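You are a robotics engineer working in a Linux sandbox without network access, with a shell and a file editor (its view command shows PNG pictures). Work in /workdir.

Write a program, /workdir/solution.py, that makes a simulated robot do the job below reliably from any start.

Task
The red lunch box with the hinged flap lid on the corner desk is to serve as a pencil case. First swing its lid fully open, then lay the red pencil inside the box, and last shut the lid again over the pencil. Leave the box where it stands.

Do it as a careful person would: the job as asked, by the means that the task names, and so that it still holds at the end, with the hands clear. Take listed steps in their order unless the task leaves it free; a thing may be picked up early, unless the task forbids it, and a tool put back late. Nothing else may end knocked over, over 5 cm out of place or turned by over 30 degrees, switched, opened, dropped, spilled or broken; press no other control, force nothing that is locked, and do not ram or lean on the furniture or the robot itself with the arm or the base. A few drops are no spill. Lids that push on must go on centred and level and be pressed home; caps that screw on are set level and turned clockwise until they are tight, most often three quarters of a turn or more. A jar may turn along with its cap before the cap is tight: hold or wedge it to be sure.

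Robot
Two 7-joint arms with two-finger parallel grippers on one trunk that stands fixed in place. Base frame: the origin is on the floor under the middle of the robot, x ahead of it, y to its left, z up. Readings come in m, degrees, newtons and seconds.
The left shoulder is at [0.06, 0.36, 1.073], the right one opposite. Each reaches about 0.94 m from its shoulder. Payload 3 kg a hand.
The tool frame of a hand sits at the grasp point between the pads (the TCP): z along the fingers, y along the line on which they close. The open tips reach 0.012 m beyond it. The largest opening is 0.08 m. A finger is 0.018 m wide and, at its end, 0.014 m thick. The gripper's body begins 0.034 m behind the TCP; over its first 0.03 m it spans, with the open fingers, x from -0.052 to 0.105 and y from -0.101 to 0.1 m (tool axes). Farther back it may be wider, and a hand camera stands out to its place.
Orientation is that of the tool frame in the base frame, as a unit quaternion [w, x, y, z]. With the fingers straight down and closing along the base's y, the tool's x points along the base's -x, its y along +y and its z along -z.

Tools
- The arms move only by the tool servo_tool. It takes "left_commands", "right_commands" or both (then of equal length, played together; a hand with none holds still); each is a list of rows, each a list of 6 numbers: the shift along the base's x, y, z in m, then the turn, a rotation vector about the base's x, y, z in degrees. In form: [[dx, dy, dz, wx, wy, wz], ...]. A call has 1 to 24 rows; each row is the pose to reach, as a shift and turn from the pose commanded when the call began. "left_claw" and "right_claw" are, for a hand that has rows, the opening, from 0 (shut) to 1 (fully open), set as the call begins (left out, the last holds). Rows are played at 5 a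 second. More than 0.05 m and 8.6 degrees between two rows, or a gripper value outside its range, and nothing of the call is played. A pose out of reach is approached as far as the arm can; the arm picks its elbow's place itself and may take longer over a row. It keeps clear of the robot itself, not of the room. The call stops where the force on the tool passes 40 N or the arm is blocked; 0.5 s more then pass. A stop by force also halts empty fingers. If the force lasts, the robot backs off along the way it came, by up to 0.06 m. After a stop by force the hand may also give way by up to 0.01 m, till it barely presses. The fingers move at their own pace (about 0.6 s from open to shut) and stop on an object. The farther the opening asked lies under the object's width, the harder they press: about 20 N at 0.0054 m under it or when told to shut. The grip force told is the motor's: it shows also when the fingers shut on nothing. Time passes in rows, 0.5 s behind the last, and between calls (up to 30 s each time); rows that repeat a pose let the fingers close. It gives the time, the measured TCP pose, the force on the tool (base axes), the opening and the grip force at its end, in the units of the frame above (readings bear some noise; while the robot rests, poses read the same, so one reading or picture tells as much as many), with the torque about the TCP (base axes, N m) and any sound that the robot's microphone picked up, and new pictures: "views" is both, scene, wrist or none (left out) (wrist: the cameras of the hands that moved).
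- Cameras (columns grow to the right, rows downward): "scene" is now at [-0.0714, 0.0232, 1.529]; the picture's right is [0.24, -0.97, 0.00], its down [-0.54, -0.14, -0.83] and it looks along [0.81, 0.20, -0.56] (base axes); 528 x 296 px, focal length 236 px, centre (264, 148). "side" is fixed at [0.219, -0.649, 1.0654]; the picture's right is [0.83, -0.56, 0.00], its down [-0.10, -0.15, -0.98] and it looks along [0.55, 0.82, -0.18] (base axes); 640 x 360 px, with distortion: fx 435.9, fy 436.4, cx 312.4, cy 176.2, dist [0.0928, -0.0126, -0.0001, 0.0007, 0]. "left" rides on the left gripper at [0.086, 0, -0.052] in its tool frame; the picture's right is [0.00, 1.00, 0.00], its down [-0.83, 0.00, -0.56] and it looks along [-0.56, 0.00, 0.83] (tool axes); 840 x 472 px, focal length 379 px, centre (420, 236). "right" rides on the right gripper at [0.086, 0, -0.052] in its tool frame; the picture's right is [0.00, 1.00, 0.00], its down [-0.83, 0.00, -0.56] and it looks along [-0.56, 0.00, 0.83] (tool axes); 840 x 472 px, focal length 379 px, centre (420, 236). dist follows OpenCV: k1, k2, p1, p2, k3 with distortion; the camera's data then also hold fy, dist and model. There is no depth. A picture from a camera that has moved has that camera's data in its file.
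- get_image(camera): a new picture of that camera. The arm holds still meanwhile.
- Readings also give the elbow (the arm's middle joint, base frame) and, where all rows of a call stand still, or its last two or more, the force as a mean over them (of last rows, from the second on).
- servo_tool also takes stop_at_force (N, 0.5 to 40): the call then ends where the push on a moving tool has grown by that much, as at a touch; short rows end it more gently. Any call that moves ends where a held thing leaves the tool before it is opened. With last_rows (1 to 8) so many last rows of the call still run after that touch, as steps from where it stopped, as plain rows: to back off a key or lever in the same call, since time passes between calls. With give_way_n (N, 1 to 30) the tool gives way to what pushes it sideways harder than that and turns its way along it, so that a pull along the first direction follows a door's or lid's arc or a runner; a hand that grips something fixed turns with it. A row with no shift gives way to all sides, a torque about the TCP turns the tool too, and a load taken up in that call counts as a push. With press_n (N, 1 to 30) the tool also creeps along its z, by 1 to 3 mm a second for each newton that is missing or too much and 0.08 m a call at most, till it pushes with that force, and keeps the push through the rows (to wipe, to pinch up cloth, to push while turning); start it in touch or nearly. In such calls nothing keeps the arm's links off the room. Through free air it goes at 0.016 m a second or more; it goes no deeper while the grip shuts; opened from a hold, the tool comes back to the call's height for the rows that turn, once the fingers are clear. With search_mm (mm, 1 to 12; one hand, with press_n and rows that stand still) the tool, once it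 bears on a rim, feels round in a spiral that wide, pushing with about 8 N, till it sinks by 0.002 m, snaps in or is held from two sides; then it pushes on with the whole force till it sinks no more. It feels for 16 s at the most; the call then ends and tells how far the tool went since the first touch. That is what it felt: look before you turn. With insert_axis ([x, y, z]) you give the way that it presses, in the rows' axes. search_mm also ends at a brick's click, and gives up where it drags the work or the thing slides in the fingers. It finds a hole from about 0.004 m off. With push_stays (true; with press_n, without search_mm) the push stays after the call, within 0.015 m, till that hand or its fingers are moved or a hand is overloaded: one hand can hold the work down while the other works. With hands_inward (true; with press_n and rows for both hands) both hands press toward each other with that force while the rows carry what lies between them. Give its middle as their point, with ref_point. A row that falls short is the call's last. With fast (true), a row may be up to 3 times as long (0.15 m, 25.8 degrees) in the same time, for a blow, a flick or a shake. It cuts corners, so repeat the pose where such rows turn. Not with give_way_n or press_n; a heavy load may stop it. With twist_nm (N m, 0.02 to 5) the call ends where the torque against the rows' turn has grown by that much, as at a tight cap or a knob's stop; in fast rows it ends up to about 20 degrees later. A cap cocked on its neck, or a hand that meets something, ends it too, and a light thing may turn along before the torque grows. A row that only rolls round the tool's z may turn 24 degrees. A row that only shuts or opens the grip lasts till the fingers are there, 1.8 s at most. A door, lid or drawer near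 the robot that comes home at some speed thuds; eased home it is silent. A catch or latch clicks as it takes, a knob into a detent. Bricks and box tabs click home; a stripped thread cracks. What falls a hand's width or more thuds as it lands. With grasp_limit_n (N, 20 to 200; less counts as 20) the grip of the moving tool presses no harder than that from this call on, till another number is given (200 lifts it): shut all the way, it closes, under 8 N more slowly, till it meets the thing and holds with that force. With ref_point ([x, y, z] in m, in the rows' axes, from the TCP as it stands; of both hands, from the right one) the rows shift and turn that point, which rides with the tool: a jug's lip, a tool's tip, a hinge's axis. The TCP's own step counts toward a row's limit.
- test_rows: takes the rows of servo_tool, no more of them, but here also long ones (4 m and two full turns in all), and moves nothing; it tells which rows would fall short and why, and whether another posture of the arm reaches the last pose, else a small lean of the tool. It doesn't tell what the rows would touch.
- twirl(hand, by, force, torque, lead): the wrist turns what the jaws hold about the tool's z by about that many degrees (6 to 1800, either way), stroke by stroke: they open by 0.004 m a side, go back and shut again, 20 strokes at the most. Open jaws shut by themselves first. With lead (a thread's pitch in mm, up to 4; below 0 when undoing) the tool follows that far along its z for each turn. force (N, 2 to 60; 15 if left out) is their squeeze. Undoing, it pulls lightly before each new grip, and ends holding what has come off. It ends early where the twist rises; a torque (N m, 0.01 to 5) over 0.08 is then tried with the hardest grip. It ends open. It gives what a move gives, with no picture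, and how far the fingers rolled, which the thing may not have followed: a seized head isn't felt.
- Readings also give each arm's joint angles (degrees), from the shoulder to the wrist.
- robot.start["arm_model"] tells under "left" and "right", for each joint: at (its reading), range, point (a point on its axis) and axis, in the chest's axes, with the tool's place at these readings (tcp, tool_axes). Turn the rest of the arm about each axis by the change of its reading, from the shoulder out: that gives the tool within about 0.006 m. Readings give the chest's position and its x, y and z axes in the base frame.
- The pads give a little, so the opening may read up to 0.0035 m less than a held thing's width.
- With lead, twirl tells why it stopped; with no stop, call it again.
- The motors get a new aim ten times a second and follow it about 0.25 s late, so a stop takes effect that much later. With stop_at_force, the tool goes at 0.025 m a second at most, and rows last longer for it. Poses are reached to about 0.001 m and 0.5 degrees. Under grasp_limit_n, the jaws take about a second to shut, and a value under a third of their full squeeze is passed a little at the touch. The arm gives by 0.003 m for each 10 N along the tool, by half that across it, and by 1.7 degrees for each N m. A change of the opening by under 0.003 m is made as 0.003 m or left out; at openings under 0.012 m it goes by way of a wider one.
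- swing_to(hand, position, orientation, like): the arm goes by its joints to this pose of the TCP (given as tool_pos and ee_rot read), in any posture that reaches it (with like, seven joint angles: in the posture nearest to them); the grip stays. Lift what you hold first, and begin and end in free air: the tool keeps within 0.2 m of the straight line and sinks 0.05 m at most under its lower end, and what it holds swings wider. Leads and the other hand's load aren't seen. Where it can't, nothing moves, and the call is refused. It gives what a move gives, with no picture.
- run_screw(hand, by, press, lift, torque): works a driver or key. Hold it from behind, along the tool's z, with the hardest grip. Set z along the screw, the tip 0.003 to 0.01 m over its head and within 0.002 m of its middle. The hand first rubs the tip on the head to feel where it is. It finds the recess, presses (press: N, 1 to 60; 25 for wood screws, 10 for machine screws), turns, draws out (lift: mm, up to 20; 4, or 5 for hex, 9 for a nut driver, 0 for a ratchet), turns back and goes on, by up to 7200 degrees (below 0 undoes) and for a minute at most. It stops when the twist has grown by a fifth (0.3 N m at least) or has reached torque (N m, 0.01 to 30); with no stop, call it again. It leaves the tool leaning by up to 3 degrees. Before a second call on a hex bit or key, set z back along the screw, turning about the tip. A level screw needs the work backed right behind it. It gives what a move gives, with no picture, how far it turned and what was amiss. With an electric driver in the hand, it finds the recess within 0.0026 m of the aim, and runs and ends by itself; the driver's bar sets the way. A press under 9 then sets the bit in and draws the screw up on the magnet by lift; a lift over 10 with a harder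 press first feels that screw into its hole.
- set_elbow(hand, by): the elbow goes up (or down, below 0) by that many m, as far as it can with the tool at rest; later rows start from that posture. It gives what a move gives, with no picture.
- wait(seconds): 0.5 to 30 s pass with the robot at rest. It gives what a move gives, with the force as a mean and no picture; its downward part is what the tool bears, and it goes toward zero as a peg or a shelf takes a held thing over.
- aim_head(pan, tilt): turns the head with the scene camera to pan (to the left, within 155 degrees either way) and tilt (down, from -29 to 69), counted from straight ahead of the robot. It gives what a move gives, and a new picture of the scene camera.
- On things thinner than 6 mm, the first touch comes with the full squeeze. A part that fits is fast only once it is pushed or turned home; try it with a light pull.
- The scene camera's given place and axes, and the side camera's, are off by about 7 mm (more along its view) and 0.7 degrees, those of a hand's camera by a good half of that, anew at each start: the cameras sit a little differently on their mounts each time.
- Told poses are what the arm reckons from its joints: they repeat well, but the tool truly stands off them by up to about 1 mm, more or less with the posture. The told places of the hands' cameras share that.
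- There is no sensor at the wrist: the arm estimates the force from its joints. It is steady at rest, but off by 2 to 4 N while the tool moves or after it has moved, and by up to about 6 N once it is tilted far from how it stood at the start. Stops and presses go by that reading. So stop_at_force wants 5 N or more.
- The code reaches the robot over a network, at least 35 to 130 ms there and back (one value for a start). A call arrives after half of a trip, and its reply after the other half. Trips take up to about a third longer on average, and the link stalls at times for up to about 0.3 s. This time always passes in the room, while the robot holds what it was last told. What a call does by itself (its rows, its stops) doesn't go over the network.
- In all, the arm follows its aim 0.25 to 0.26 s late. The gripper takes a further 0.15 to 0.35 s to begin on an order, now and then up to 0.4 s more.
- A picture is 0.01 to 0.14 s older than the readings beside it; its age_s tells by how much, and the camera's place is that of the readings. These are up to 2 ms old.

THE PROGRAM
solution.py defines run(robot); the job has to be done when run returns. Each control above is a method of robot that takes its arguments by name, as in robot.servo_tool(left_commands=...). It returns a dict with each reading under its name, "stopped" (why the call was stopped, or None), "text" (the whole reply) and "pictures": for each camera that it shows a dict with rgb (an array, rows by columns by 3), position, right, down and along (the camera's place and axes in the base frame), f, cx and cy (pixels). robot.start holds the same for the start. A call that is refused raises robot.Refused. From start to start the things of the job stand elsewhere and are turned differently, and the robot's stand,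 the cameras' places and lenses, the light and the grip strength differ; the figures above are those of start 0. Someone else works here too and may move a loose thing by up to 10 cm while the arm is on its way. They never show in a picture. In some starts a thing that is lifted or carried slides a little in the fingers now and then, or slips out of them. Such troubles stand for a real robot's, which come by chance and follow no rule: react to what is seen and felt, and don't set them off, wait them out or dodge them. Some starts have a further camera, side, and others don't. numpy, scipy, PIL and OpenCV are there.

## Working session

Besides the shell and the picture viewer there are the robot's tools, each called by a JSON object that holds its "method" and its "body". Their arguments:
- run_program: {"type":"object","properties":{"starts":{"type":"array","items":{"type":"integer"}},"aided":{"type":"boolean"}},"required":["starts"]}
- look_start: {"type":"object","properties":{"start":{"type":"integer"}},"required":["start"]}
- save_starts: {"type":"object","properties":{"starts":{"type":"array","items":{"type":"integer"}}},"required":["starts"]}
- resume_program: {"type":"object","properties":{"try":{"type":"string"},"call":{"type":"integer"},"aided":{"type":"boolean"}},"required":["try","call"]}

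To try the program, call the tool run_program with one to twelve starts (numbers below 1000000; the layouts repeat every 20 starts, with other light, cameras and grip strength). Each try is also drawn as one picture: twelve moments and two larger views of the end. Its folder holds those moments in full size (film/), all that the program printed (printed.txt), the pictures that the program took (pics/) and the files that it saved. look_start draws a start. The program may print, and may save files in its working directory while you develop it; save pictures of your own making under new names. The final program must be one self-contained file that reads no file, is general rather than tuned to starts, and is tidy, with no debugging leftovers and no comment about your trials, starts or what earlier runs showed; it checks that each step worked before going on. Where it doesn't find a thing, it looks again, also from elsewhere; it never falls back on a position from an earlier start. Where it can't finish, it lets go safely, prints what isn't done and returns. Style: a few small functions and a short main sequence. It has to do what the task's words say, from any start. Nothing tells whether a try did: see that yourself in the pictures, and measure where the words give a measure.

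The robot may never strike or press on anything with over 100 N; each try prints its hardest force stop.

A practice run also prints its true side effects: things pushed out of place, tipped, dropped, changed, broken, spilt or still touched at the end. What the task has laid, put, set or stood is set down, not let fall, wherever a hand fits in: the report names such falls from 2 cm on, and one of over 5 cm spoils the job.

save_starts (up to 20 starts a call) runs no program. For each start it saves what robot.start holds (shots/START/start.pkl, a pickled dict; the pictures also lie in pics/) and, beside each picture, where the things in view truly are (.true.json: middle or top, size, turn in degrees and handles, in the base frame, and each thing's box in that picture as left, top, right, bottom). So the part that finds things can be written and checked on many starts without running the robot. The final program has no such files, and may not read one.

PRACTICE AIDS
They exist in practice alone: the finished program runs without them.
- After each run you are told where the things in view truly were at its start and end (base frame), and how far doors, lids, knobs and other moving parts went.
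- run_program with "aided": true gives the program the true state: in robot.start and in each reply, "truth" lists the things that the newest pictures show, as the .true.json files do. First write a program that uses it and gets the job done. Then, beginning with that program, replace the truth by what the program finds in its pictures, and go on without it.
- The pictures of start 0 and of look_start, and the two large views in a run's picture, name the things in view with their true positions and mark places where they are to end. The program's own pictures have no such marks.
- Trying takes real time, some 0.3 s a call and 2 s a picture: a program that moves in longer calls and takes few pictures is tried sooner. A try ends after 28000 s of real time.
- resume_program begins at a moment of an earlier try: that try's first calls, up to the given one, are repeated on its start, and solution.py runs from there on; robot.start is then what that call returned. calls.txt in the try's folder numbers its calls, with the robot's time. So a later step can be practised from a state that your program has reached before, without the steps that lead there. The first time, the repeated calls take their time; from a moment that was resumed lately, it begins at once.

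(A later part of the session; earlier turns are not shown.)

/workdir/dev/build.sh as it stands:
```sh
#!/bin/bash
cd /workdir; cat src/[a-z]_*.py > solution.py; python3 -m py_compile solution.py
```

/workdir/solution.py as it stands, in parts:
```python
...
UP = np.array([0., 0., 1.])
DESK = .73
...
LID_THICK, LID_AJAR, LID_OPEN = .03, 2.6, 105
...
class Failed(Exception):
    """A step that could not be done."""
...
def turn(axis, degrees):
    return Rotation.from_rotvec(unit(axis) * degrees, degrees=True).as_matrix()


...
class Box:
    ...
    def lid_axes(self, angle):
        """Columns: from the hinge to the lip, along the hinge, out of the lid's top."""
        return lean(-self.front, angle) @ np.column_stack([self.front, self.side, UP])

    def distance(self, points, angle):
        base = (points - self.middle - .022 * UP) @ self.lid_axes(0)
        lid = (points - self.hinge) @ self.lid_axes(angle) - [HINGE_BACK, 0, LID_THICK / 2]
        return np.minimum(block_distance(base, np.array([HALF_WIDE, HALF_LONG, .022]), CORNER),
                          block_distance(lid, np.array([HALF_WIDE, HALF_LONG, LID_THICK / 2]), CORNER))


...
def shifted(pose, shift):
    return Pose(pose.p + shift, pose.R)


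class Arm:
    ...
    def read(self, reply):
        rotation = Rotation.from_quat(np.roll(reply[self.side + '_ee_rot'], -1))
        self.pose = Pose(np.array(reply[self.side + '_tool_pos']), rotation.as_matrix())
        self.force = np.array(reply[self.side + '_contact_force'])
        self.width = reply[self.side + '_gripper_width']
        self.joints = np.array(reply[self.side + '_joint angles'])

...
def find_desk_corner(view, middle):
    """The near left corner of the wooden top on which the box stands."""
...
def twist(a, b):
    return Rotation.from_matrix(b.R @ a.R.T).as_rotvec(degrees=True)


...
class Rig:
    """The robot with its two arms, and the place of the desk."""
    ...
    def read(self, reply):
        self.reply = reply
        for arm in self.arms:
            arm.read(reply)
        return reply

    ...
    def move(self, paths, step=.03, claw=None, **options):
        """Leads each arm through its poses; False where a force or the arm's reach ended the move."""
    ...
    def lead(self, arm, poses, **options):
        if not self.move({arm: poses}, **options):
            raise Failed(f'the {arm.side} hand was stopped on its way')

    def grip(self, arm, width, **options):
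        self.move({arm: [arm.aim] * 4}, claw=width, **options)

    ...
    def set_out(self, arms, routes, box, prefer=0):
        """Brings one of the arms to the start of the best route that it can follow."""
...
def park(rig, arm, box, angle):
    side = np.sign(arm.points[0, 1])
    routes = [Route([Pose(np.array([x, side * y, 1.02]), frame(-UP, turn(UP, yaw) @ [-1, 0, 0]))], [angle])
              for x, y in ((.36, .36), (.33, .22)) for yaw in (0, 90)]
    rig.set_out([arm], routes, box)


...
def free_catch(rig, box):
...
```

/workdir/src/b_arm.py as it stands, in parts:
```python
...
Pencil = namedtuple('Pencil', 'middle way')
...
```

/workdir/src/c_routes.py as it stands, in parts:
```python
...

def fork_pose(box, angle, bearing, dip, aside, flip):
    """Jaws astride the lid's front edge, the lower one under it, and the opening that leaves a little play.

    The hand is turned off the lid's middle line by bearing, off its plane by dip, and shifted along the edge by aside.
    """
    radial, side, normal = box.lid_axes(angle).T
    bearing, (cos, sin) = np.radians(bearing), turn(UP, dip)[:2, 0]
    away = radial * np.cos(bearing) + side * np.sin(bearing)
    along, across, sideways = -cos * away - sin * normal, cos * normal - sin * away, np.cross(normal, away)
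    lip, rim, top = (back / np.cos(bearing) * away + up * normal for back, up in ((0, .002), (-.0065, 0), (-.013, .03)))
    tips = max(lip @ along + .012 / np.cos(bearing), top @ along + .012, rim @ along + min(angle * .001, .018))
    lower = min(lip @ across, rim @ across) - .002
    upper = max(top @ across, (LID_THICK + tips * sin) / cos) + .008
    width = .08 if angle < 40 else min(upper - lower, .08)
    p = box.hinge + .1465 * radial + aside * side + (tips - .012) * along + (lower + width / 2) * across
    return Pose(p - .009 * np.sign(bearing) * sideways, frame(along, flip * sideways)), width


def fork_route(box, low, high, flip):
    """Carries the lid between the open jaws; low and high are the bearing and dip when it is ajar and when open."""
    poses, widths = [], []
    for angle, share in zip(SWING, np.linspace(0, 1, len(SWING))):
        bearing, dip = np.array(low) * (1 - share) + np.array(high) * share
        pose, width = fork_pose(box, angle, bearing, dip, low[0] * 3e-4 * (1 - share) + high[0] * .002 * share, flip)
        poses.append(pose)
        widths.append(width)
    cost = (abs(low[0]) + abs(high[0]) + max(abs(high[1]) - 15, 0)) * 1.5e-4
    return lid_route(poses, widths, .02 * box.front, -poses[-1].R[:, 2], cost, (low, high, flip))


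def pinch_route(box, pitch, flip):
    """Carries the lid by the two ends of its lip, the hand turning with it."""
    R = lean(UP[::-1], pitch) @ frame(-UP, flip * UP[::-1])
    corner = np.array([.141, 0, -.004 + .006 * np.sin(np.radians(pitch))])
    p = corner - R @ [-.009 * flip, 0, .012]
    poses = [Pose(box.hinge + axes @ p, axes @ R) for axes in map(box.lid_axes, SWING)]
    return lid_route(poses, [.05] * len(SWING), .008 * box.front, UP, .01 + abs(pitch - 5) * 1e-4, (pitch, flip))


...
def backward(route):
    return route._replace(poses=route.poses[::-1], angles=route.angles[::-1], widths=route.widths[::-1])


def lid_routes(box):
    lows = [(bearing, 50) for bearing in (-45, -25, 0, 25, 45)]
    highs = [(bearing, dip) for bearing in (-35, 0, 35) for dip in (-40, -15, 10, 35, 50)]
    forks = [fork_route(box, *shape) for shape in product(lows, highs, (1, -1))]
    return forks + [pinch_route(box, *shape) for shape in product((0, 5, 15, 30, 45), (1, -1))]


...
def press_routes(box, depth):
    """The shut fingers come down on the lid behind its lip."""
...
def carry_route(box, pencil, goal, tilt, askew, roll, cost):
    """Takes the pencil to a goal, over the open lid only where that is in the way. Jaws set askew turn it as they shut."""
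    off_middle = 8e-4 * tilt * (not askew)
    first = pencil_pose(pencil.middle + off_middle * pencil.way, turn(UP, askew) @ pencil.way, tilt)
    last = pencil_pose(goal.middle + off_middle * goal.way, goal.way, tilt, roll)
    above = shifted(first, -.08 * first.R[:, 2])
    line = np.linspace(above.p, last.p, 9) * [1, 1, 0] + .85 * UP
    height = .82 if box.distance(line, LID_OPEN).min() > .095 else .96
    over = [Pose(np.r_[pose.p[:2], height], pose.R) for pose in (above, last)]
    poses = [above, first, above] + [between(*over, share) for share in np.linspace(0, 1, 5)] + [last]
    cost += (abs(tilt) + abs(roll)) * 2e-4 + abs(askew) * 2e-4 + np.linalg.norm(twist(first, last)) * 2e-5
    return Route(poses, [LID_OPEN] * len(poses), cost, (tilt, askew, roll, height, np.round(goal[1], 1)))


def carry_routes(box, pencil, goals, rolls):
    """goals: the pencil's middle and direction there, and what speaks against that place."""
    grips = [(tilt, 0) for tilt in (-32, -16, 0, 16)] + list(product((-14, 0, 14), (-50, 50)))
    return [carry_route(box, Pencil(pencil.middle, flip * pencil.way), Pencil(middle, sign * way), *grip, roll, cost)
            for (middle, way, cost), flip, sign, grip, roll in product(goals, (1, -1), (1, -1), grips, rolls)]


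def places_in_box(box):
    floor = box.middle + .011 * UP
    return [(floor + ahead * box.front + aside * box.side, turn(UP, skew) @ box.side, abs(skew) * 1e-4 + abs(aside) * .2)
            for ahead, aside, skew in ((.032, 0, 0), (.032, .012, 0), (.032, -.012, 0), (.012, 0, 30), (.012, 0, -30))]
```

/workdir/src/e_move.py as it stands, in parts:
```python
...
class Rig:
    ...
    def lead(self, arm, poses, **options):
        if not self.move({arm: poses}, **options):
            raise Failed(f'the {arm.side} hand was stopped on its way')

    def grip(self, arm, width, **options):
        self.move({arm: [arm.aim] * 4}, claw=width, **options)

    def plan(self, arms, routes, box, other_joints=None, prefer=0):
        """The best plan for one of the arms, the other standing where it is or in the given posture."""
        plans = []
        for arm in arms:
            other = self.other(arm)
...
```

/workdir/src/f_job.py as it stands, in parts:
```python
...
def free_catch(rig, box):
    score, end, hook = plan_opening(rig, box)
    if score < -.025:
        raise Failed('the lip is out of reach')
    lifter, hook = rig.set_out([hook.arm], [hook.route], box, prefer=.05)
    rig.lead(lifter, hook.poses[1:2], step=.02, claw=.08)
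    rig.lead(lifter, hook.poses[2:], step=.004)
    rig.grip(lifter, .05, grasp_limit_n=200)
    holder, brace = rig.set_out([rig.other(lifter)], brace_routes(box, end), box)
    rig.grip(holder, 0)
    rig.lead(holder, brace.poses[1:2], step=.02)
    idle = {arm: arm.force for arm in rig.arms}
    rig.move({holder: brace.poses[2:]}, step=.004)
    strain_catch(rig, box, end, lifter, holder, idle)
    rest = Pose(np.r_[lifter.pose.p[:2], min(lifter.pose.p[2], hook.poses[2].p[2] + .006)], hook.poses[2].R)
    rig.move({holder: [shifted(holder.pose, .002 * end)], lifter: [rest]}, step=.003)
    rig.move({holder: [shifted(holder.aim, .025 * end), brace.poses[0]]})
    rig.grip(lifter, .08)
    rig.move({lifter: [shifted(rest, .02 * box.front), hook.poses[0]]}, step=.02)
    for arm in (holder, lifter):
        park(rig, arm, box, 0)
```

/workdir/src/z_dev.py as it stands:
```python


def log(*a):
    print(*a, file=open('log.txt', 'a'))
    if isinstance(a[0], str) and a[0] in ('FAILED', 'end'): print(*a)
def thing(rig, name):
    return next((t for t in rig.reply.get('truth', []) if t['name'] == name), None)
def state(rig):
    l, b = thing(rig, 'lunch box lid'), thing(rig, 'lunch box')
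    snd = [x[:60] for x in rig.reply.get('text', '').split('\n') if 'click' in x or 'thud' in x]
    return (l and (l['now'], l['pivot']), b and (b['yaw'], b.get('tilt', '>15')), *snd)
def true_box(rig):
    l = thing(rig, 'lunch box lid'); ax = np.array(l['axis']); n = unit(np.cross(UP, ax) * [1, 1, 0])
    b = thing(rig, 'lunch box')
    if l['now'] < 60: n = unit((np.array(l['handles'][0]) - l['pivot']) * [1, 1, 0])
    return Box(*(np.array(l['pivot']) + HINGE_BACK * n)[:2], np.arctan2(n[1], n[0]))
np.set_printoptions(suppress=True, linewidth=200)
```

```bash
cd /workdir; python3 - <<'E'
s=open('src/c_routes.py').read()
s=s.replace("[1, 1, 0] + .85 * UP","[1, 1, 0] + .88 * UP").replace("(.032, 0, 0), (.032, .012, 0), (.032, -.012, 0)","(.028, 0, 0), (.028, .012, 0), (.028, -.012, 0)")
s+='''

def places_on_desk(box, corner):
    """Near the desk's front edge beside the box, from where either hand can take the pencil on."""
    return [(np.array([corner[0] + .09, box.middle[1] + apart, DESK + .0045]), np.array(way), apart * .1)
            for apart, way in product((.2, .25), ([1., 0, 0], [0, 1., 0]))]
'''
open('src/c_routes.py','w').write(s)
E
cat > src/g_job.py <<'E'


# ---------------------------------------------------------------- the lid

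def swing_lid(rig, box, routes):
    arm, route = rig.set_out(rig.arms, routes, box)
    rig.lead(arm, route.poses[1:2], step=.02, claw=.08)
    rig.lead(arm, route.poses[2:3], step=.005)
    rig.grip(arm, route.widths[0], grasp_limit_n=20)
    out = [(arm.width, state(rig))]  #DEV
    for i, pose in enumerate(route.poses[3:-2]):
        rig.lead(arm, [pose], step=.008, claw=max(route.widths[i:i + 2]))
        out.append((round(arm.width * 1e3), state(rig)[0][0], np.round((true_box(rig).pose - box.pose) * [1e3, 1e3, 57]).astype(int).tolist(), *state(rig)[2:]))  #DEV
    rig.grip(arm, .08)
    rig.lead(arm, route.poses[-2:], step=.01)
    log('  swing', *out, state(rig))  #DEV
    park(rig, arm, box, route.angles[-1])


def press_lid(rig, box, depth):
    arm, route = rig.set_out(rig.arms, press_routes(box, depth), box)
    rig.grip(arm, 0)
    rig.lead(arm, route.poses[1:2], step=.02)
    rig.move({arm: route.poses[2:]}, step=.001)
    log('  press', arm.force, arm.pose.p[2], state(rig))  #DEV
    rig.lead(arm, route.poses[1::-1], step=.02)
    park(rig, arm, box, 0)


# ---------------------------------------------------------------- the pencil

def carry_pencil(rig, box, pencil):
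    routes = carry_routes(box, pencil, places_in_box(box), (-12, 0, 12))
    routes += carry_routes(box, pencil, places_on_desk(box, rig.corner), (0,))
    arm, route = rig.set_out(rig.arms, routes, box)
    rig.grip(arm, .06 if route.note[1] else .04)
    rig.lead(arm, [shifted(route.poses[1], .01 * UP)], step=.02)
    rig.lead(arm, route.poses[1:2], step=.004)
    rig.grip(arm, 0, grasp_limit_n=20)
    log('  grip', arm.width, arm.force, thing(rig, 'pencil'))  #DEV
    rig.lead(arm, route.poses[2:-1], step=.02)
    log('  over', arm.width, thing(rig, 'pencil'))  #DEV
    rig.lead(arm, [shifted(route.poses[-1], .01 * UP)], step=.015)
    rig.lead(arm, route.poses[-1:], step=.003)
    log('  down', arm.width, arm.force, thing(rig, 'pencil'), state(rig))  #DEV
    rig.grip(arm, .016)
    rig.lead(arm, route.poses[-2:-1], step=.015)
    park(rig, arm, box, LID_OPEN)
E
cat > dev/e51.py <<'E'
def true_pencil(rig):
    p = thing(rig, 'pencil'); return Pencil(np.array(p['centre']), turn(UP, p['yaw']) @ [1, 0, 0])
def run(robot):
    rig = Rig(robot); box = true_box(rig); p = true_pencil(rig)
    rig.corner = find_desk_corner(robot.start['pictures']['scene'], box.middle)
    try:
        for arm in rig.arms: park(rig, arm, box, 0)
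        for i in range(2):
            free_catch(rig, true_box(rig))
            if state(rig)[0][0] > 1.5: break
        swing_lid(rig, true_box(rig), lid_routes(true_box(rig)))
        for i in range(3):
            b = true_box(rig); p = true_pencil(rig) if thing(rig, 'pencil') else p
            log('pencil', np.round((p.middle - b.middle) @ b.lid_axes(0) * 1e3))
            if b.distance(p.middle, LID_OPEN) < 0: break
            carry_pencil(rig, b, p)
        swing_lid(rig, true_box(rig), [backward(r) for r in lid_routes(true_box(rig))])
        press_lid(rig, true_box(rig), .006)
    except Failed as f: log('FAILED', f)
    log('end', state(rig), np.round((true_box(rig).pose - box.pose) * [1e3, 1e3, 57]))
E
python3 - <<'E'
s=open('/workdir/src/g_job.py').read()
s=s.replace("thing(rig, 'pencil')","pen(rig)")
open('/workdir/src/g_job.py','w').write(s)
open('/workdir/src/z_dev.py','a').write('''def pen(rig):
    p = thing(rig, 'pencil'); return p and (p['centre'], p['yaw'], p.get('tilt'))
''')
E
bash dev/build.sh; cat dev/e51.py >> solution.py
```

```text
(no output)
```

{"method": "run_program", "body": {"starts": [0,1,2,5,10,13,17,19], "aided": true}}

```text
start 0: the program ran to its end; ended at 147 s after 65 calls; force stops 1, the hardest at 45 N; side effects: pencil is still touched; lunch box lid is still touched; picture: runs/067_start0/film.png
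truly, at the start (base frame, m): lunch box lid middle [0.753, -0.151, 0.797], turned to -0.0 degrees (shut 0.0, open 105.0); pencil middle [0.686, 0.051, 0.734], turned -30.0 degrees; circuit sketch middle [0.657, 0.114, 0.73], its own corners [[0.549, 0.132, 0.73], [0.631, 0.008, 0.73], [0.764, 0.096, 0.73], [0.683, 0.22, 0.73]], 100% lying open; memory card box middle [0.769, 0.281, 0.741], turned 20.0 degrees; coaster middle [0.769, 0.281, 0.732], turned 0.0 degrees
truly, at the end (base frame, m): lunch box lid middle [0.753, -0.133, 0.797], turned to -0.0 degrees (shut 0.0, open 105.0); pencil middle [0.755, -0.144, 0.808], turned 29.0 degrees; lunch box middle [0.753, -0.13, 0.752], turned -1.0 degrees; timing sketch middle [0.712, -0.117, 0.73], its own corners [[0.691, -0.269, 0.73], [0.841, -0.201, 0.73], [0.733, 0.036, 0.73], [0.583, -0.033, 0.731]], 100% lying open; pen middle [0.921, -0.25, 0.734], turned 0.0 degrees; circuit sketch middle [0.659, 0.123, 0.73], its own corners [[0.552, 0.144, 0.73], [0.63, 0.018, 0.73], [0.766, 0.102, 0.73], [0.688, 0.228, 0.73]], 100% lying open; test wire middle [0.884, 0.134, 0.731]; mug cover middle [0.915, 0.129, 0.834], turned 0.0 degrees; mug middle [0.897, 0.132, 0.773], turned 170.0 degrees; fleece wrap middle [0.82, -0.511, 0.79], its own corners [[1.117, -0.591, 0.765], [0.635, -0.237, 0.658], [0.739, -0.497, 0.42], [1.018, -0.633, 0.594]], 17% lying open; memory card box middle [0.769, 0.281, 0.741], turned 20.0 degrees; coaster middle [0.769, 0.281, 0.732], turned 0.0 degrees; office chair seat middle [0.965, -0.426, 0.556], turned to -0.0 degrees (shut 0.0, open 360.0)
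truly, parts that move: lunch box lid turns from 0 (shut) to 105 (open) degrees: -0 at the start, -0 to 27.8 on the way, -0 at the end; office chair seat turns from 0 (shut) to 360 (open) degrees: -0 at the start, -0 to -0 on the way, -0 at the end
FAILED the right hand was stopped on its way
end ((-0.0, [0.755, -0.059, 0.775]), (-1.0, 0), 'heard: click') [ 0. 18. -5.]

start 1: the program ran to its end; ended at 280 s after 133 calls; force stops 3, the hardest at 50 N; side effects: none; picture: runs/067_start1/film.png
truly, at the start (base frame, m): lunch box lid middle [0.865, -0.106, 0.797], turned to -0.0 degrees (shut 0.0, open 105.0); pencil middle [0.752, 0.128, 0.734], turned -142.0 degrees; circuit sketch middle [0.757, 0.114, 0.73], its own corners [[0.649, 0.132, 0.731], [0.731, 0.008, 0.73], [0.864, 0.096, 0.73], [0.783, 0.22, 0.731]], 100% lying open; memory card box middle [0.869, 0.281, 0.741], turned 20.0 degrees; coaster middle [0.869, 0.281, 0.732], turned 0.0 degrees
truly, at the end (base frame, m): lunch box lid middle [0.833, -0.135, 0.797], turned to -0.0 degrees (shut 0.0, open 105.0); pencil middle [0.72, 0.072, 0.734], turned -90.0 degrees; lunch box top [0.833, -0.132, 0.734], turned 0.0 degrees; lunch box middle [0.833, -0.132, 0.752], turned 0.0 degrees; timing sketch middle [0.809, -0.118, 0.73], its own corners [[0.783, -0.27, 0.73], [0.935, -0.207, 0.73], [0.836, 0.034, 0.73], [0.684, -0.03, 0.731]], 100% lying open; pen middle [1.021, -0.25, 0.734], turned 0.0 degrees; circuit sketch middle [0.758, 0.114, 0.73], its own corners [[0.65, 0.132, 0.731], [0.731, 0.008, 0.73], [0.865, 0.095, 0.73], [0.784, 0.219, 0.73]], 100% lying open; fleece wrap middle [0.92, -0.511, 0.79], its own corners [[1.217, -0.591, 0.765], [0.735, -0.237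, 0.658], [0.839, -0.499, 0.42], [1.118, -0.633, 0.594]], 17% lying open; mug cover middle [1.015, 0.129, 0.834], turned 0.0 degrees; test wire middle [0.984, 0.134, 0.731]; mug middle [0.997, 0.132, 0.773], turned 170.0 degrees; office chair seat middle [1.065, -0.426, 0.556], turned to -0.0 degrees (shut 0.0, open 360.0)
truly, parts that move: lunch box lid turns from 0 (shut) to 105 (open) degrees: -0 at the start, -0 to 0.1 on the way, -0 at the end; office chair seat turns from 0 (shut) to 360 (open) degrees: -0 at the start, -0 to -0 on the way, -0 at the end
FAILED the right hand was stopped on its way
end ((-0.0, [0.833, -0.061, 0.775]), (0.0, '>15')) [-32. -29.   6.]

start 2: the program ran to its end; ended at 240 s after 109 calls; force stops 0; side effects: none; picture: runs/067_start2/film.png
truly, at the start (base frame, m): lunch box lid middle [0.753, -0.111, 0.797], turned to -0.0 degrees (shut 0.0, open 105.0); pencil middle [0.744, 0.097, 0.734], turned 57.0 degrees; circuit sketch middle [0.707, 0.114, 0.73], its own corners [[0.599, 0.132, 0.73], [0.681, 0.008, 0.73], [0.814, 0.096, 0.73], [0.733, 0.22, 0.73]], 100% lying open; memory card box middle [0.819, 0.281, 0.741], turned 20.0 degrees; coaster middle [0.819, 0.281, 0.732], turned 0.0 degrees; mug cover middle [0.965, 0.129, 0.834], turned 0.0 degrees
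truly, at the end (base frame, m): lunch box lid middle [0.761, -0.096, 0.797], turned to -0.0 degrees (shut 0.0, open 105.0); pencil middle [0.669, 0.1, 0.734], turned 90.0 degrees
truly, parts that move: lunch box lid turns from 0 (shut) to 105 (open) degrees: -0 at the start, -0 to 105 on the way, -0 at the end; office chair seat turns from 0 (shut) to 360 (open) degrees: -0 at the start, -0 to -0 on the way, -0 at the end
end ((-0.0, [0.782, -0.025, 0.775]), None) [ 8. 15. -1.]

start 5: the program ran to its end; ended at 111 s after 57 calls; force stops 1, the hardest at 46 N; side effects: lunch box was pushed out of place; pencil is still touched; lunch box lid is still touched; picture: runs/067_start5/film.png
truly, at the start (base frame, m): lunch box lid middle [0.658, 0.058, 0.797], turned to -0.0 degrees (shut 0.0, open 105.0); pencil middle [0.6, 0.327, 0.734], turned 132.0 degrees; circuit sketch middle [0.657, 0.264, 0.73], its own corners [[0.549, 0.282, 0.73], [0.631, 0.158, 0.73], [0.764, 0.246, 0.73], [0.683, 0.37, 0.73]], 100% lying open; lunch box middle [0.658, 0.055, 0.752], turned -180.0 degrees; timing sketch middle [0.712, 0.032, 0.73], its own corners [[0.691, -0.121, 0.73], [0.841, -0.052, 0.73], [0.732, 0.184, 0.73], [0.583, 0.116, 0.73]], 100% lying open
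truly, at the end (base frame, m): lunch box lid middle [0.671, -0.023, 0.798], turned to -0.0 degrees (shut 0.0, open 105.0); pencil middle [0.664, 0.063, 0.786], turned -178.0 degrees; lunch box top [0.671, -0.026, 0.735], turned 170.0 degrees; timing sketch middle [0.714, 0.029, 0.73], its own corners [[0.69, -0.124, 0.73], [0.841, -0.058, 0.73], [0.738, 0.181, 0.73], [0.586, 0.115, 0.731]], 100% lying open; lunch box middle [0.671, -0.026, 0.752], turned 170.0 degrees; circuit sketch middle [0.657, 0.264, 0.73], its own corners [[0.55, 0.282, 0.73], [0.631, 0.158, 0.73], [0.764, 0.246, 0.73], [0.683, 0.37, 0.73]], 100% lying open; pen middle [0.921, -0.1, 0.734], turned 0.0 degrees; test wire middle [0.884, 0.284, 0.731]; mug middle [0.897, 0.282, 0.773], turned 170.0 degrees; mug cover middle [0.915, 0.279, 0.834], turned 0.0 degrees; memory card box middle [0.769, 0.431, 0.741], turned 20.0 degrees; coaster middle [0.769, 0.431, 0.732], turned 0.0 degrees
truly, parts that move: lunch box lid turns from 0 (shut) to 105 (open) degrees: -0 at the start, -0 to 16.7 on the way, -0 at the end
FAILED the left hand was stopped on its way
end ((-0.0, [0.658, -0.096, 0.775]), (170.0, '>15'), 'heard: click') [ 13. -81. -10.]

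start 10: the program ran to its end; ended at 180 s after 84 calls; force stops 0; side effects: none; picture: runs/067_start10/film.png
truly, at the start (base frame, m): lunch box lid middle [0.765, -0.197, 0.797], turned to -0.0 degrees (shut 0.0, open 105.0); pencil middle [0.764, 0.098, 0.734], turned -139.0 degrees; circuit sketch middle [0.707, 0.114, 0.73], its own corners [[0.599, 0.132, 0.73], [0.681, 0.008, 0.73], [0.814, 0.096, 0.73], [0.733, 0.22, 0.73]], 100% lying open; memory card box middle [0.819, 0.281, 0.741], turned 20.0 degrees; coaster middle [0.819, 0.281, 0.732], turned 0.0 degrees; mug cover middle [0.965, 0.129, 0.834], turned 0.0 degrees; mug middle [0.947, 0.132, 0.773], turned 170.0 degrees; test wire middle [0.934, 0.134, 0.731]; lunch box middle [0.763, -0.199, 0.752], turned 135.0 degrees
truly, at the end (base frame, m): lunch box lid middle [0.758, -0.204, 0.797], turned to -0.0 degrees (shut 0.0, open 105.0); pencil middle [0.764, -0.198, 0.738], turned 106.0 degrees
truly, parts that move: lunch box lid turns from 0 (shut) to 105 (open) degrees: -0 at the start, -0 to 105 on the way, -0 at the end; office chair seat turns from 0 (shut) to 360 (open) degrees: -0 at the start, -0 to -0 on the way, -0 at the end
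end ((-0.0, [0.707, -0.257, 0.775]), None) [-7. -7.  1.]

start 13: the program ran to its end; ended at 240 s after 109 calls; force stops 0; side effects: none; picture: runs/067_start13/film.png
truly, at the start (base frame, m): lunch box lid middle [0.771, -0.162, 0.797], turned to -0.0 degrees (shut 0.0, open 105.0); pencil middle [0.767, 0.085, 0.734], turned -50.0 degrees; circuit sketch middle [0.707, 0.064, 0.73], its own corners [[0.599, 0.082, 0.73], [0.681, -0.042, 0.73], [0.814, 0.046, 0.73], [0.733, 0.17, 0.731]], 100% lying open; memory card box middle [0.819, 0.231, 0.741], turned 20.0 degrees
truly, at the end (base frame, m): lunch box lid middle [0.769, -0.156, 0.797], turned to -0.0 degrees (shut 0.0, open 105.0); pencil middle [0.678, 0.044, 0.734], turned -90.0 degrees
truly, parts that move: lunch box lid turns from 0 (shut) to 105 (open) degrees: -0 at the start, -0 to 105 on the way, -0 at the end; office chair seat turns from 0 (shut) to 360 (open) degrees: -0 at the start, -0 to -0 on the way, -0 at the end
end ((-0.0, [0.784, -0.084, 0.775]), None) [-1.  5. -1.]

start 17: the program ran to its end; ended at 241 s after 113 calls; force stops 0; side effects: none; picture: runs/067_start17/film.png
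truly, at the start (base frame, m): lunch box lid middle [0.837, -0.017, 0.797], turned to -0.0 degrees (shut 0.0, open 105.0); pencil middle [0.678, 0.291, 0.734], turned 18.0 degrees; circuit sketch middle [0.707, 0.214, 0.73], its own corners [[0.599, 0.232, 0.73], [0.681, 0.108, 0.73], [0.814, 0.196, 0.73], [0.733, 0.32, 0.73]], 100% lying open
truly, at the end (base frame, m): lunch box lid middle [0.842, -0.022, 0.797], turned to -0.0 degrees (shut 0.0, open 105.0); pencil middle [0.693, 0.17, 0.734], turned 0.0 degrees
truly, parts that move: lunch box lid turns from 0 (shut) to 105 (open) degrees: -0 at the start, -0 to 105 on the way, -0 at the end; office chair seat turns from 0 (shut) to 360 (open) degrees: -0 at the start, -0 to -0 on the way, -0 at the end
end ((-0.0, [0.846, -0.096, 0.775]), None) [ 5. -5.  2.]

start 19: the program ran to its end; ended at 183 s after 85 calls; force stops 0; side effects: none; picture: runs/067_start19/film.png
truly, at the start (base frame, m): lunch box lid middle [0.695, -0.105, 0.797], turned to -0.0 degrees (shut 0.0, open 105.0); pencil middle [0.551, 0.116, 0.734], turned -130.0 degrees; fleece wrap middle [0.77, -0.461, 0.79], its own corners [[1.067, -0.541, 0.765], [0.585, -0.187, 0.658], [0.689, -0.447, 0.42], [0.968, -0.583, 0.594]], 17% lying open; mug cover middle [0.865, 0.179, 0.834], turned 0.0 degrees; lunch box middle [0.698, -0.105, 0.752], turned -91.0 degrees; circuit sketch middle [0.607, 0.164, 0.73], its own corners [[0.499, 0.182, 0.73], [0.581, 0.058, 0.73], [0.714, 0.146, 0.73], [0.633, 0.27, 0.73]], 100% lying open; timing sketch middle [0.662, -0.068, 0.73], its own corners [[0.641, -0.221, 0.73], [0.791, -0.152, 0.73], [0.682, 0.084, 0.73], [0.532, 0.015, 0.731]], 100% lying open; mug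 middle [0.847, 0.182, 0.773], turned 170.0 degrees; memory card box middle [0.719, 0.331, 0.741], turned 20.0 degrees; silver first monitor middle [0.975, 0.389, 1.245], turned to 0.0 degrees (shut 0.0, open 25.0); test wire middle [0.834, 0.184, 0.731]; coaster middle [0.719, 0.331, 0.732], turned 0.0 degrees; pen middle [0.871, -0.2, 0.734], turned 0.0 degrees
truly, at the end (base frame, m): lunch box lid middle [0.723, -0.102, 0.797], turned to -0.0 degrees (shut 0.0, open 105.0); pencil middle [0.694, -0.098, 0.738], turned -93.0 degrees; circuit sketch middle [0.607, 0.164, 0.73], its own corners [[0.499, 0.182, 0.73], [0.581, 0.058, 0.73], [0.714, 0.146, 0.73], [0.633, 0.27, 0.73]], 100% lying open
truly, parts that move: lunch box lid turns from 0 (shut) to 105 (open) degrees: -0 at the start, -0 to 105 on the way, -0 at the end; silver first monitor turns from 0 (shut) to 25 (open) degrees: 0 at the start, 0 to 0 on the way, 0 at the end; office chair seat turns from 0 (shut) to 360 (open) degrees: -0 at the start, -0 to -0 on the way, -0 at the end
end ((-0.0, [0.797, -0.106, 0.775]), None) [28.  3. -2.]
```

```bash
cd /workdir; for s in 0 1 2 5 10 19; do echo "== $s"; grep -v "plan .* None\|opening" runs/067_start$s/log.txt | sed 's/(the readings.*//' | cut -c1-480 | head -24; done
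```

```text
== 0
  plan right 0.016 (2, 11, 1)
  plan left 0.016 (40, 32, 9)
    3,-0/0/0/0.0 11,1/-1/0/0.0 13,6/0/0/0.1 19,12/0/8/3.0 0.0603 ((3.0, [0.752, -0.079, 0.775]), (1.0, 0))
  plan right 0.023 ((0, 50), (0, -15), -1)
  swing (0.0798, ((2.6, [0.751, -0.078, 0.775]), (1.0, 0))) (80, 9.7, [0, 5, 0]) (80, 18.0, [0, 13, -1]) (80, 27.8, [-2, 18, -1]) (80, 2.7, [-1, 17, -2]) (50, 2.6, [-1, 17, -2]) (46, 2.6, [-1, 17, -2]) (43, 2.6, [-1, 17, -2]) (40, 2.6, [-1, 17, -2]) (40, 2.6, [-1, 17, -2]) ((2.6, [0.752, -0.061, 0.775]), (-1.0, 0))
pencil [-182.  -68.    4.]
  plan right 0.03 (-32, 0, 0, 0.96, array([1., 0., 0.]))
  grip 0.0071 [0.2 1.  0.9] ([0.686, 0.051, 0.734], -30.0, 0)
  over 0.0063 ([0.623, 0.067, 0.945], 0.0, 35)
  down 0.0063 [-1.6 -2.3  8.9] ([0.623, 0.067, 0.734], 0.0, 31) ((2.6, [0.752, -0.061, 0.775]), (-1.0, 0))
pencil [-198. -132.    4.]
  plan right 0.018 (-16, 0, 0, 0.96, array([0.9, 0.5, 0. ]))
  grip 0.0073 [-0.7 -0.3  0.4] ([0.624, 0.068, 0.734], 0.0, 60)
  over 0.0073 ([0.751, -0.145, 0.948], 29.0, 60)
   !! stopped in row 13 (right hand): the force on the tool passed its limit at 45 N 
FAILED the right hand was stopped on its way
end ((-0.0, [0.755, -0.059, 0.775]), (-1.0, 0), 'heard: click') [ 0. 18. -5.]
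== 1
  plan right 0.016 (2, 11, 1)
  plan left 0.011 (40, 32, 9)
   !! stopped in row 3 (left hand): the force on the tool passed its limit at 40 N 
    1,2/-0/2/-0.0 6,-0/0/3/-0.0 7,3/-0/2/-0.0 14,3/2/1/-0.0 21,6/6/1/0.0 26,11/9/1/0.0 28,15/13/1/0.0 28,18/17/2/0.0 26,20/19/3/0.1 27,22/20/4/0.1 27,22/23/7/0.1 0.0552 ((0.0, [0.877, -0.029, 0.781]), (-11.0, 5))
  plan right 0.016 (2, 11, 1)
  plan left 0.014 (40, 32, 9)
   !! stopped in row 3 (left hand): the force on the tool passed its limit at 40 N 
    5,-1/0/3/-0.0 7,-0/-2/3/-0.0 8,1/-2/2/-0.0 16,6/0/2/-0.0 23,9/4/1/-0.0 23,14/7/1/-0.0 29,16/11/1/-0.0 24,19/15/1/0.0 26,22/18/3/0.0 24,19/18/5/0.0 27,20/19/7/0.0 0.0548 ((0.0, [0.855, -0.047, 0.781]), (-9.0, '>15'))
  plan right 0.018 ((0, 50), (-35, -15), -1)
  swing (0.0796, ((-0.0, [0.832, -0.063, 0.775]), (-2.0, '>15'))) (80, -0.0, [1, 9, 0]) (80, -0.0, [1, 9, 0]) (80, -0.0, [1, 9, 0]) (80, -0.0, [1, 9, 0]) (60, -0.0, [1, 9, 0]) (45, -0.0, [1, 9, 0]) (42, -0.0, [1, 9, 0]) (39, -0.0, [1, 9, 0]) (39, -0.0, [1, 9, 0]) ((-0.0, [0.833, -0.057, 0.775]), (-2.0, '>15'))
pencil [-252.  -89.    4.]
  plan left 0.025 (0, 0, 0, 0.96, array([0., 1., 0.]))
  grip 0.0072 [0.4 0.3 0.3] ([0.752, 0.128, 0.734], -142.0, 0)
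  over 0.0072 ([0.72, 0.073, 0.95], -90.0, 0)
  down 0.0072 [0.1 1.1 0.7] ([0.72, 0.073, 0.735], -90.0, 0) ((-0.0, [0.833, -0.057, 0.775]), (-2.0, '>15'))
pencil [-196. -118.    4.]
  plan left 0.03 (16, 0, 0, 0.96, array([0., 1., 0.]))
  grip 0.0072 [0.3 0.8 1.8] ([0.719, 0.073, 0.734], -91.0, 0)
  over 0.0072 ([0.719, 0.072, 0.948], -91.0, 0)
  down 0.0072 [ 0.3  1.2 -0.4] ([0.719, 0.073, 0.734], -90.0, 0) ((-0.0, [0.833, -0.057, 0.775]), (-2.0, '>15'))
pencil [-196. -119.    4.]
  plan left 0.03 (16, 0, 0, 0.96, array([0., 1., 0.]))
  grip 0.0072 [0.  1.5 0.9] ([0.719, 0.073, 0.734], -90.0, 0)
  over 0.0072 ([0.72, 0.072, 0.948], -90.0, 0)
== 2
  plan right 0.016 (2, 11, 1)
  plan left 0.024 (34, 10, 7)
    -1,-0/0/1/-0.0 8,3/2/1/0.0 11,6/2/0/0.0 17,12/8/0/0.1 23,14/1/8/3.7 0.0594 ((3.7, [0.777, -0.043, 0.775]), (-18.0, 0))
  plan right 0.022 ((0, 50), (0, -40), -1)
  swing (0.08, ((2.6, [0.772, -0.041, 0.775]), (-17.0, 0))) (80, 10.1, [2, 7, 0]) (80, 18.4, [4, 15, 0]) (80, 28.3, [5, 19, -1]) (80, 31.9, [5, 20, -1]) (55, 48.0, [5, 20, -1]) (40, 62.2, [5, 20, -1]) (37, 68.8, [5, 20, -1]) (37, 88.8, [5, 20, -1]) (32, 104.9, [4, 9, 1]) ((105.0, [0.775, -0.032, 0.775]), (-15.0, 0))
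pencil [-187.  -65.    4.]
  plan left 0.015 (14, 50, 0, 0.96, array([0., 1., 0.]))
  grip 0.0061 [ 1.1  0.1 -0.5] ([0.746, 0.091, 0.735], 107.0, 33)
  over 0.0061 ([0.669, 0.094, 0.949], 90.0, 33)
  down 0.0061 [ 1.5 -0.2 -0.8] ([0.669, 0.093, 0.735], 90.0, 33) ((105.0, [0.775, -0.032, 0.775]), (-15.0, 0))
pencil [-163. -138.    4.]
  plan left 0.03 (16, 0, 0, 0.96, array([0., 1., 0.]))
  grip 0.007 [1.8 0.1 0.1] ([0.667, 0.094, 0.734], 90.0, 60)
  over 0.007 ([0.669, 0.099, 0.948], 90.0, 60)
  down 0.007 [ 0.8 -0.4  0.1] ([0.669, 0.099, 0.735], 90.0, 60) ((105.0, [0.775, -0.032, 0.775]), (-15.0, 0))
pencil [-168. -138.    4.]
  plan left 0.03 (16, 0, 0, 0.96, array([0., 1., 0.]))
  grip 0.007 [ 2.9  1.  -1. ] ([0.669, 0.099, 0.734], 90.0, 61)
  over 0.007 ([0.669, 0.1, 0.947], 90.0, 61)
  down 0.007 [ 2.3  0.1 -1. ] ([0.669, 0.1, 0.734], 90.0, 61) ((105.0, [0.775, -0.032, 0.775]), (-15.0, 0))
  plan right 0.023 ((0, 50), (-35, -15), 1)
  swing (0.037, ((105.0, [0.775, -0.03, 0.775]), (-16.0, 0))) (37, 96.6, [-1, 1, 0]) (40, 85.0, [0, 1, 0]) (43, 74.3, [0, 1, 0]) (46, 57.9, [0, 1, 0]) (50, 46.5, [0, 1, 0]) (80, 34.4, [0, 3, -1]) (80, 23.1, [0, 3, 0]) (80, 10.4, [2, 4, 0]) (80, 2.6, [3, 6, -1]) ((2.6, [0.779, -0.026, 0.775]), (-16.0, 0))
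  plan right 0.03 (270, 0)
  press [-1.6 -1.2  9.7] 0.8166 ((-0.0, [0.782, -0.025, 0.775]), (-16.0, 0), 'heard: click')
== 5
  plan left 0.016 (2, 11, 1)
  plan right 0.024 (34, 10, 7)
    4,-0/0/-0/-0.0 10,0/1/0/0.0 15,7/6/1/0.2 18,11/1/6/2.8 24,14/-0/5/2.7 26,14/-4/4/2.3 28,18/-3/4/2.2 27,18/-2/4/2.2 28,19/0/5/2.6 30,18/1/7/3.4 0.0594 ((3.4, [0.661, -0.012, 0.775]), (-178.0, 0))
  plan left 0.023 ((0, 50), (0, -15), 1)
  swing (0.0798, ((2.6, [0.657, -0.013, 0.775]), (-178.0, 0))) (80, 9.3, [0, -8, 0]) (80, 16.7, [1, -17, 0]) (80, 2.6, [2, -21, 0]) (80, 2.6, [2, -21, 0]) (55, 2.6, [2, -21, 0]) (46, 2.6, [2, -21, 0]) (43, 2.6, [2, -21, 0]) (40, 2.6, [2, -21, 0]) (40, 2.6, [2, -21, 0]) ((2.6, [0.659, -0.034, 0.775]), (-179.0, 0))
pencil [292.  49.   4.]
  plan left 0.015 (0, 0, 0, 0.82, array([-1., -0.,  0.]))
  grip 0.0069 [ 2.5 -0.8  1.5] ([0.601, 0.327, 0.734], 132.0, 0)
  over 0.0069 ([0.658, 0.066, 0.81], -178.0, 0)
   !! stopped in row 4 (left hand): the force on the tool passed its limit at 46 N 
FAILED the left hand was stopped on its way
end ((-0.0, [0.658, -0.096, 0.775]), (170.0, '>15'), 'heard: click') [ 13. -81. -10.]
== 10
  plan right 0.013 (2, 11, 1)
  plan left -0.001 (42, 52, 0)
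    -1,-0/-0/1/-0.0 10,2/1/1/0.0 14,7/1/0/0.1 19,11/5/0/0.1 20,13/2/8/3.7 0.059 ((3.7, [0.714, -0.254, 0.775]), (137.0, 0))
  plan right 0.016 (0, -1)
  swing (0.0697, ((2.6, [0.71, -0.251, 0.775]), (136.0, 0))) (70, 13.7, [0, -1, 0]) (70, 25.3, [0, 0, 0]) (70, 36.8, [0, 1, 0]) (70, 48.2, [1, -1, -1]) (70, 59.7, [0, 0, 0]) (70, 71.2, [0, 0, 0]) (70, 82.3, [-1, 0, 0]) (70, 93.5, [-1, -2, 0]) (70, 104.5, [-2, -2, 0]) ((105.0, [0.708, -0.253, 0.775]), (136.0, 0))
pencil [221. 202.   4.]
  plan right 0.018 (-16, 0, 0, 0.82, array([ 0.3, -1. , -0. ]))
  grip 0.007 [-1.4  1.4  0.1] ([0.765, 0.098, 0.734], -139.0, 0)
  over 0.0061 ([0.766, -0.195, 0.806], 107.0, 34)
  down 0.0061 [-1.2  0.6  1.1] ([0.766, -0.195, 0.74], 107.0, 34) ((105.0, [0.708, -0.253, 0.775]), (136.0, 0))
pencil [10. -0.  8.]
  plan right 0.005 (5, -1)
  swing (0.0698, ((105.0, [0.708, -0.253, 0.775]), (136.0, 0))) (70, 94.4, [1, 2, 0]) (70, 83.1, [2, 2, 0]) (70, 71.1, [1, 1, 0]) (70, 58.4, [-1, -3, 1]) (70, 47.4, [0, -2, 1]) (70, 35.8, [-2, -2, 1]) (70, 24.4, [-1, -1, 0]) (70, 13.1, [-1, -2, 0]) (70, 2.4, [0, -1, 0]) ((2.6, [0.708, -0.254, 0.775]), (136.0, 0))
  plan right 0.03 (180, 0)
  press [-3.2 -3.  12.6] 0.8173 ((-0.0, [0.707, -0.257, 0.775]), (136.0, 0), 'heard: click')
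end ((-0.0, [0.707, -0.257, 0.775]), None) [-7. -7.  1.]
== 19
  plan right 0.016 (2, 11, 1)
  plan left 0.022 (34, 10, 7)
    2,1/-0/0/-0.0 7,1/-1/0/-0.0 11,5/3/0/0.0 16,9/6/-2/0.1 21,16/13/-1/0.1 23,14/-7/2/1.6 22,8/3/8/3.9 0.0591 ((3.9, [0.773, -0.111, 0.775]), (-95.0, 0))
  plan right 0.022 ((0, 50), (0, -40), -1)
  swing (0.0801, ((2.6, [0.774, -0.104, 0.775]), (-93.0, 0))) (80, 9.9, [6, 0, 0]) (80, 19.3, [13, -1, 0]) (80, 31.0, [13, -1, 0]) (80, 34.7, [13, -1, 0]) (50, 51.1, [15, -2, 1]) (40, 64.2, [15, -1, 0]) (37, 70.4, [15, -1, 0]) (37, 84.8, [14, -1, 0]) (32, 102.5, [14, -1, 0]) ((105.0, [0.789, -0.105, 0.775]), (-93.0, 0))
pencil [ 178. -209.    4.]
  plan right 0.015 (0, 0, 0, 0.82, array([-0., -1.,  0.]))
  grip 0.0069 [-1.1  1.2  1.5] ([0.552, 0.116, 0.734], -130.0, 0)
  over 0.0069 ([0.69, -0.1, 0.81], -93.0, 1)
  down 0.0069 [-0.3  0.7 -0.3] ([0.69, -0.099, 0.741], -93.0, 1) ((105.0, [0.789, -0.105, 0.775]), (-93.0, 0))
pencil [28. -1.  8.]
  plan right 0.023 ((0, 50), (35, -15), 1)
  swing (0.0366, ((105.0, [0.789, -0.105, 0.775]), (-93.0, 1))) (40, 97.8, [-1, 1, -1]) (40, 86.3, [-1, 1, -1]) (43, 75.0, [-1, 1, -1]) (46, 59.1, [-1, 1, 0]) (50, 47.4, [-1, 0, 0]) (80, 35.4, [0, 0, 0]) (80, 23.1, [1, 1, -1]) (80, 12.3, [1, 1, -1]) (80, 2.6, [2, 1, 0]) ((2.6, [0.791, -0.104, 0.775]), (-93.0, 0))
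  plan left 0.03 (90, 0)
  press [ 3.  -1.9  8.4] 0.8174 ((-0.0, [0.798, -0.106, 0.776]), (-93.0, 1), 'heard: click')
end ((-0.0, [0.797, -0.106, 0.775]), None) [28.  3. -2.]
```

```bash
cd /workdir; python3 - <<'E'
s=open('src/c_routes.py').read()
s=s.replace("""    tips = max(lip @ along + .012 / np.cos(bearing), top @ along + .012, rim @ along + min(angle * .001, .018))
""","""    tips = lip @ along + (.005 + 1.4e-4 * start_dip) / np.cos(bearing)
    tips += (max(top @ along + .012, rim @ along + .018) - tips) * np.clip((angle - 48) / 23, 0, 1)
""").replace("def fork_pose(box, angle, bearing, dip, aside, flip):","def fork_pose(box, angle, bearing, dip, aside, flip, start_dip):")
s=s.replace("""        pose, width = fork_pose(box, angle, bearing, dip, low[0] * 3e-4 * (1 - share) + high[0] * .002 * share, flip)""","""        aside = np.interp(angle, (48, 94), (low[0] * 3e-4, low[0] * 3e-4 + high[0] * .0017))
        pose, width = fork_pose(box, angle, bearing, dip, aside, flip, low[1])""")
s=s.replace("box.middle + .011 * UP","box.middle + .009 * UP").replace("apart * .1)","apart * .1 + .018)")
s=s.replace("UP, .01 + abs(pitch - 5) * 1e-4","UP, abs(pitch - 5) * 1e-4 - .01")
open('src/c_routes.py','w').write(s)
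m=open('src/e_move.py').read()
m=m.replace("""            raise Failed(f'the {arm.side} hand was stopped on its way')

    def grip""","""            raise Failed(f'the {arm.side} hand was stopped on its way')

    def settle(self, arm, width):
        \"\"\"Sets the jaws in free air and counts later moves from where the hand has come to rest.\"\"\"
        self.grip(arm, width)
        log('   off', np.round((arm.pose.p - arm.aim.p) * 1e3, 1), np.round(twist(arm.aim, arm.pose), 1))  #DEV
        arm.aim = arm.pose

    def grip""")
open('src/e_move.py','w').write(m)
f=open('src/f_job.py').read()
f=f.replace("""    rig.lead(lifter, hook.poses[1:2], step=.02, claw=.08)
""","""    rig.lead(lifter, hook.poses[1:2], step=.02, claw=.08)
    rig.settle(lifter, .08)
""").replace("""    rig.grip(holder, 0)
    rig.lead(holder, brace.poses[1:2], step=.02)
""","""    log('   seat', np.round((lifter.pose.p - hook.poses[2].p) * 1e3, 1), np.round(twist(hook.poses[2], lifter.pose), 1), lifter.width, state(rig))  #DEV
    rig.lead(holder, brace.poses[1:2], step=.02, claw=0)
    rig.settle(holder, 0)
""")
open('src/f_job.py','w').write(f)
g=open('src/g_job.py').read()
g=g.replace("""    rig.lead(arm, route.poses[2:3], step=.005)""","""    rig.settle(arm, .08)
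    rig.lead(arm, route.poses[2:3], step=.005)""")
g=g.replace("""    rig.grip(arm, .06 if route.note[1] else .04)
""","""    rig.settle(arm, .06 if route.note[1] else .04)
""")
g=g.replace("out.append((round(arm.width * 1e3), state(rig)[0][0], np.round((true_box(rig).pose - box.pose) * [1e3, 1e3, 57]).astype(int).tolist(), *state(rig)[2:]))","out.append(f'{arm.width * 1e3:.0f}/{state(rig)[0][0]:.0f}/' + ','.join(f'{v:.0f}' for v in (true_box(rig).middle - box.middle) @ box.lid_axes(0)[:, :2] * 1e3) + '*' * len(state(rig)[2:]))")
open('src/g_job.py','w').write(g)
E
cat > dev/e52.py <<'E'
def run(robot):
    rig = Rig(robot); box = true_box(rig)
    rig.corner = find_desk_corner(robot.start['pictures']['scene'], box.middle)
    try:
        for arm in rig.arms: park(rig, arm, box, 0)
        for i in range(2):
            free_catch(rig, true_box(rig))
            if state(rig)[0][0] > 1.5: break
        for dip in (30, 40, 50):
          def R(): return [fork_route(true_box(rig), (b, dip), h, k) for b in (-25, 0, 25) for h in product((-35, 0, 35), (-40, -15, 10)) for k in (1, -1)]
          try:
            swing_lid(rig, true_box(rig), R())
            if state(rig)[0][0] > 90: swing_lid(rig, true_box(rig), [backward(r) for r in R()])
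          except Failed as f: log('F', f)
    except Failed as f: log('FAILED', f)
    log('end', state(rig), np.round((true_box(rig).pose - box.pose) * [1e3, 1e3, 57]))
E
bash dev/build.sh; cat dev/e52.py >> solution.py
```

```text
(no output)
```

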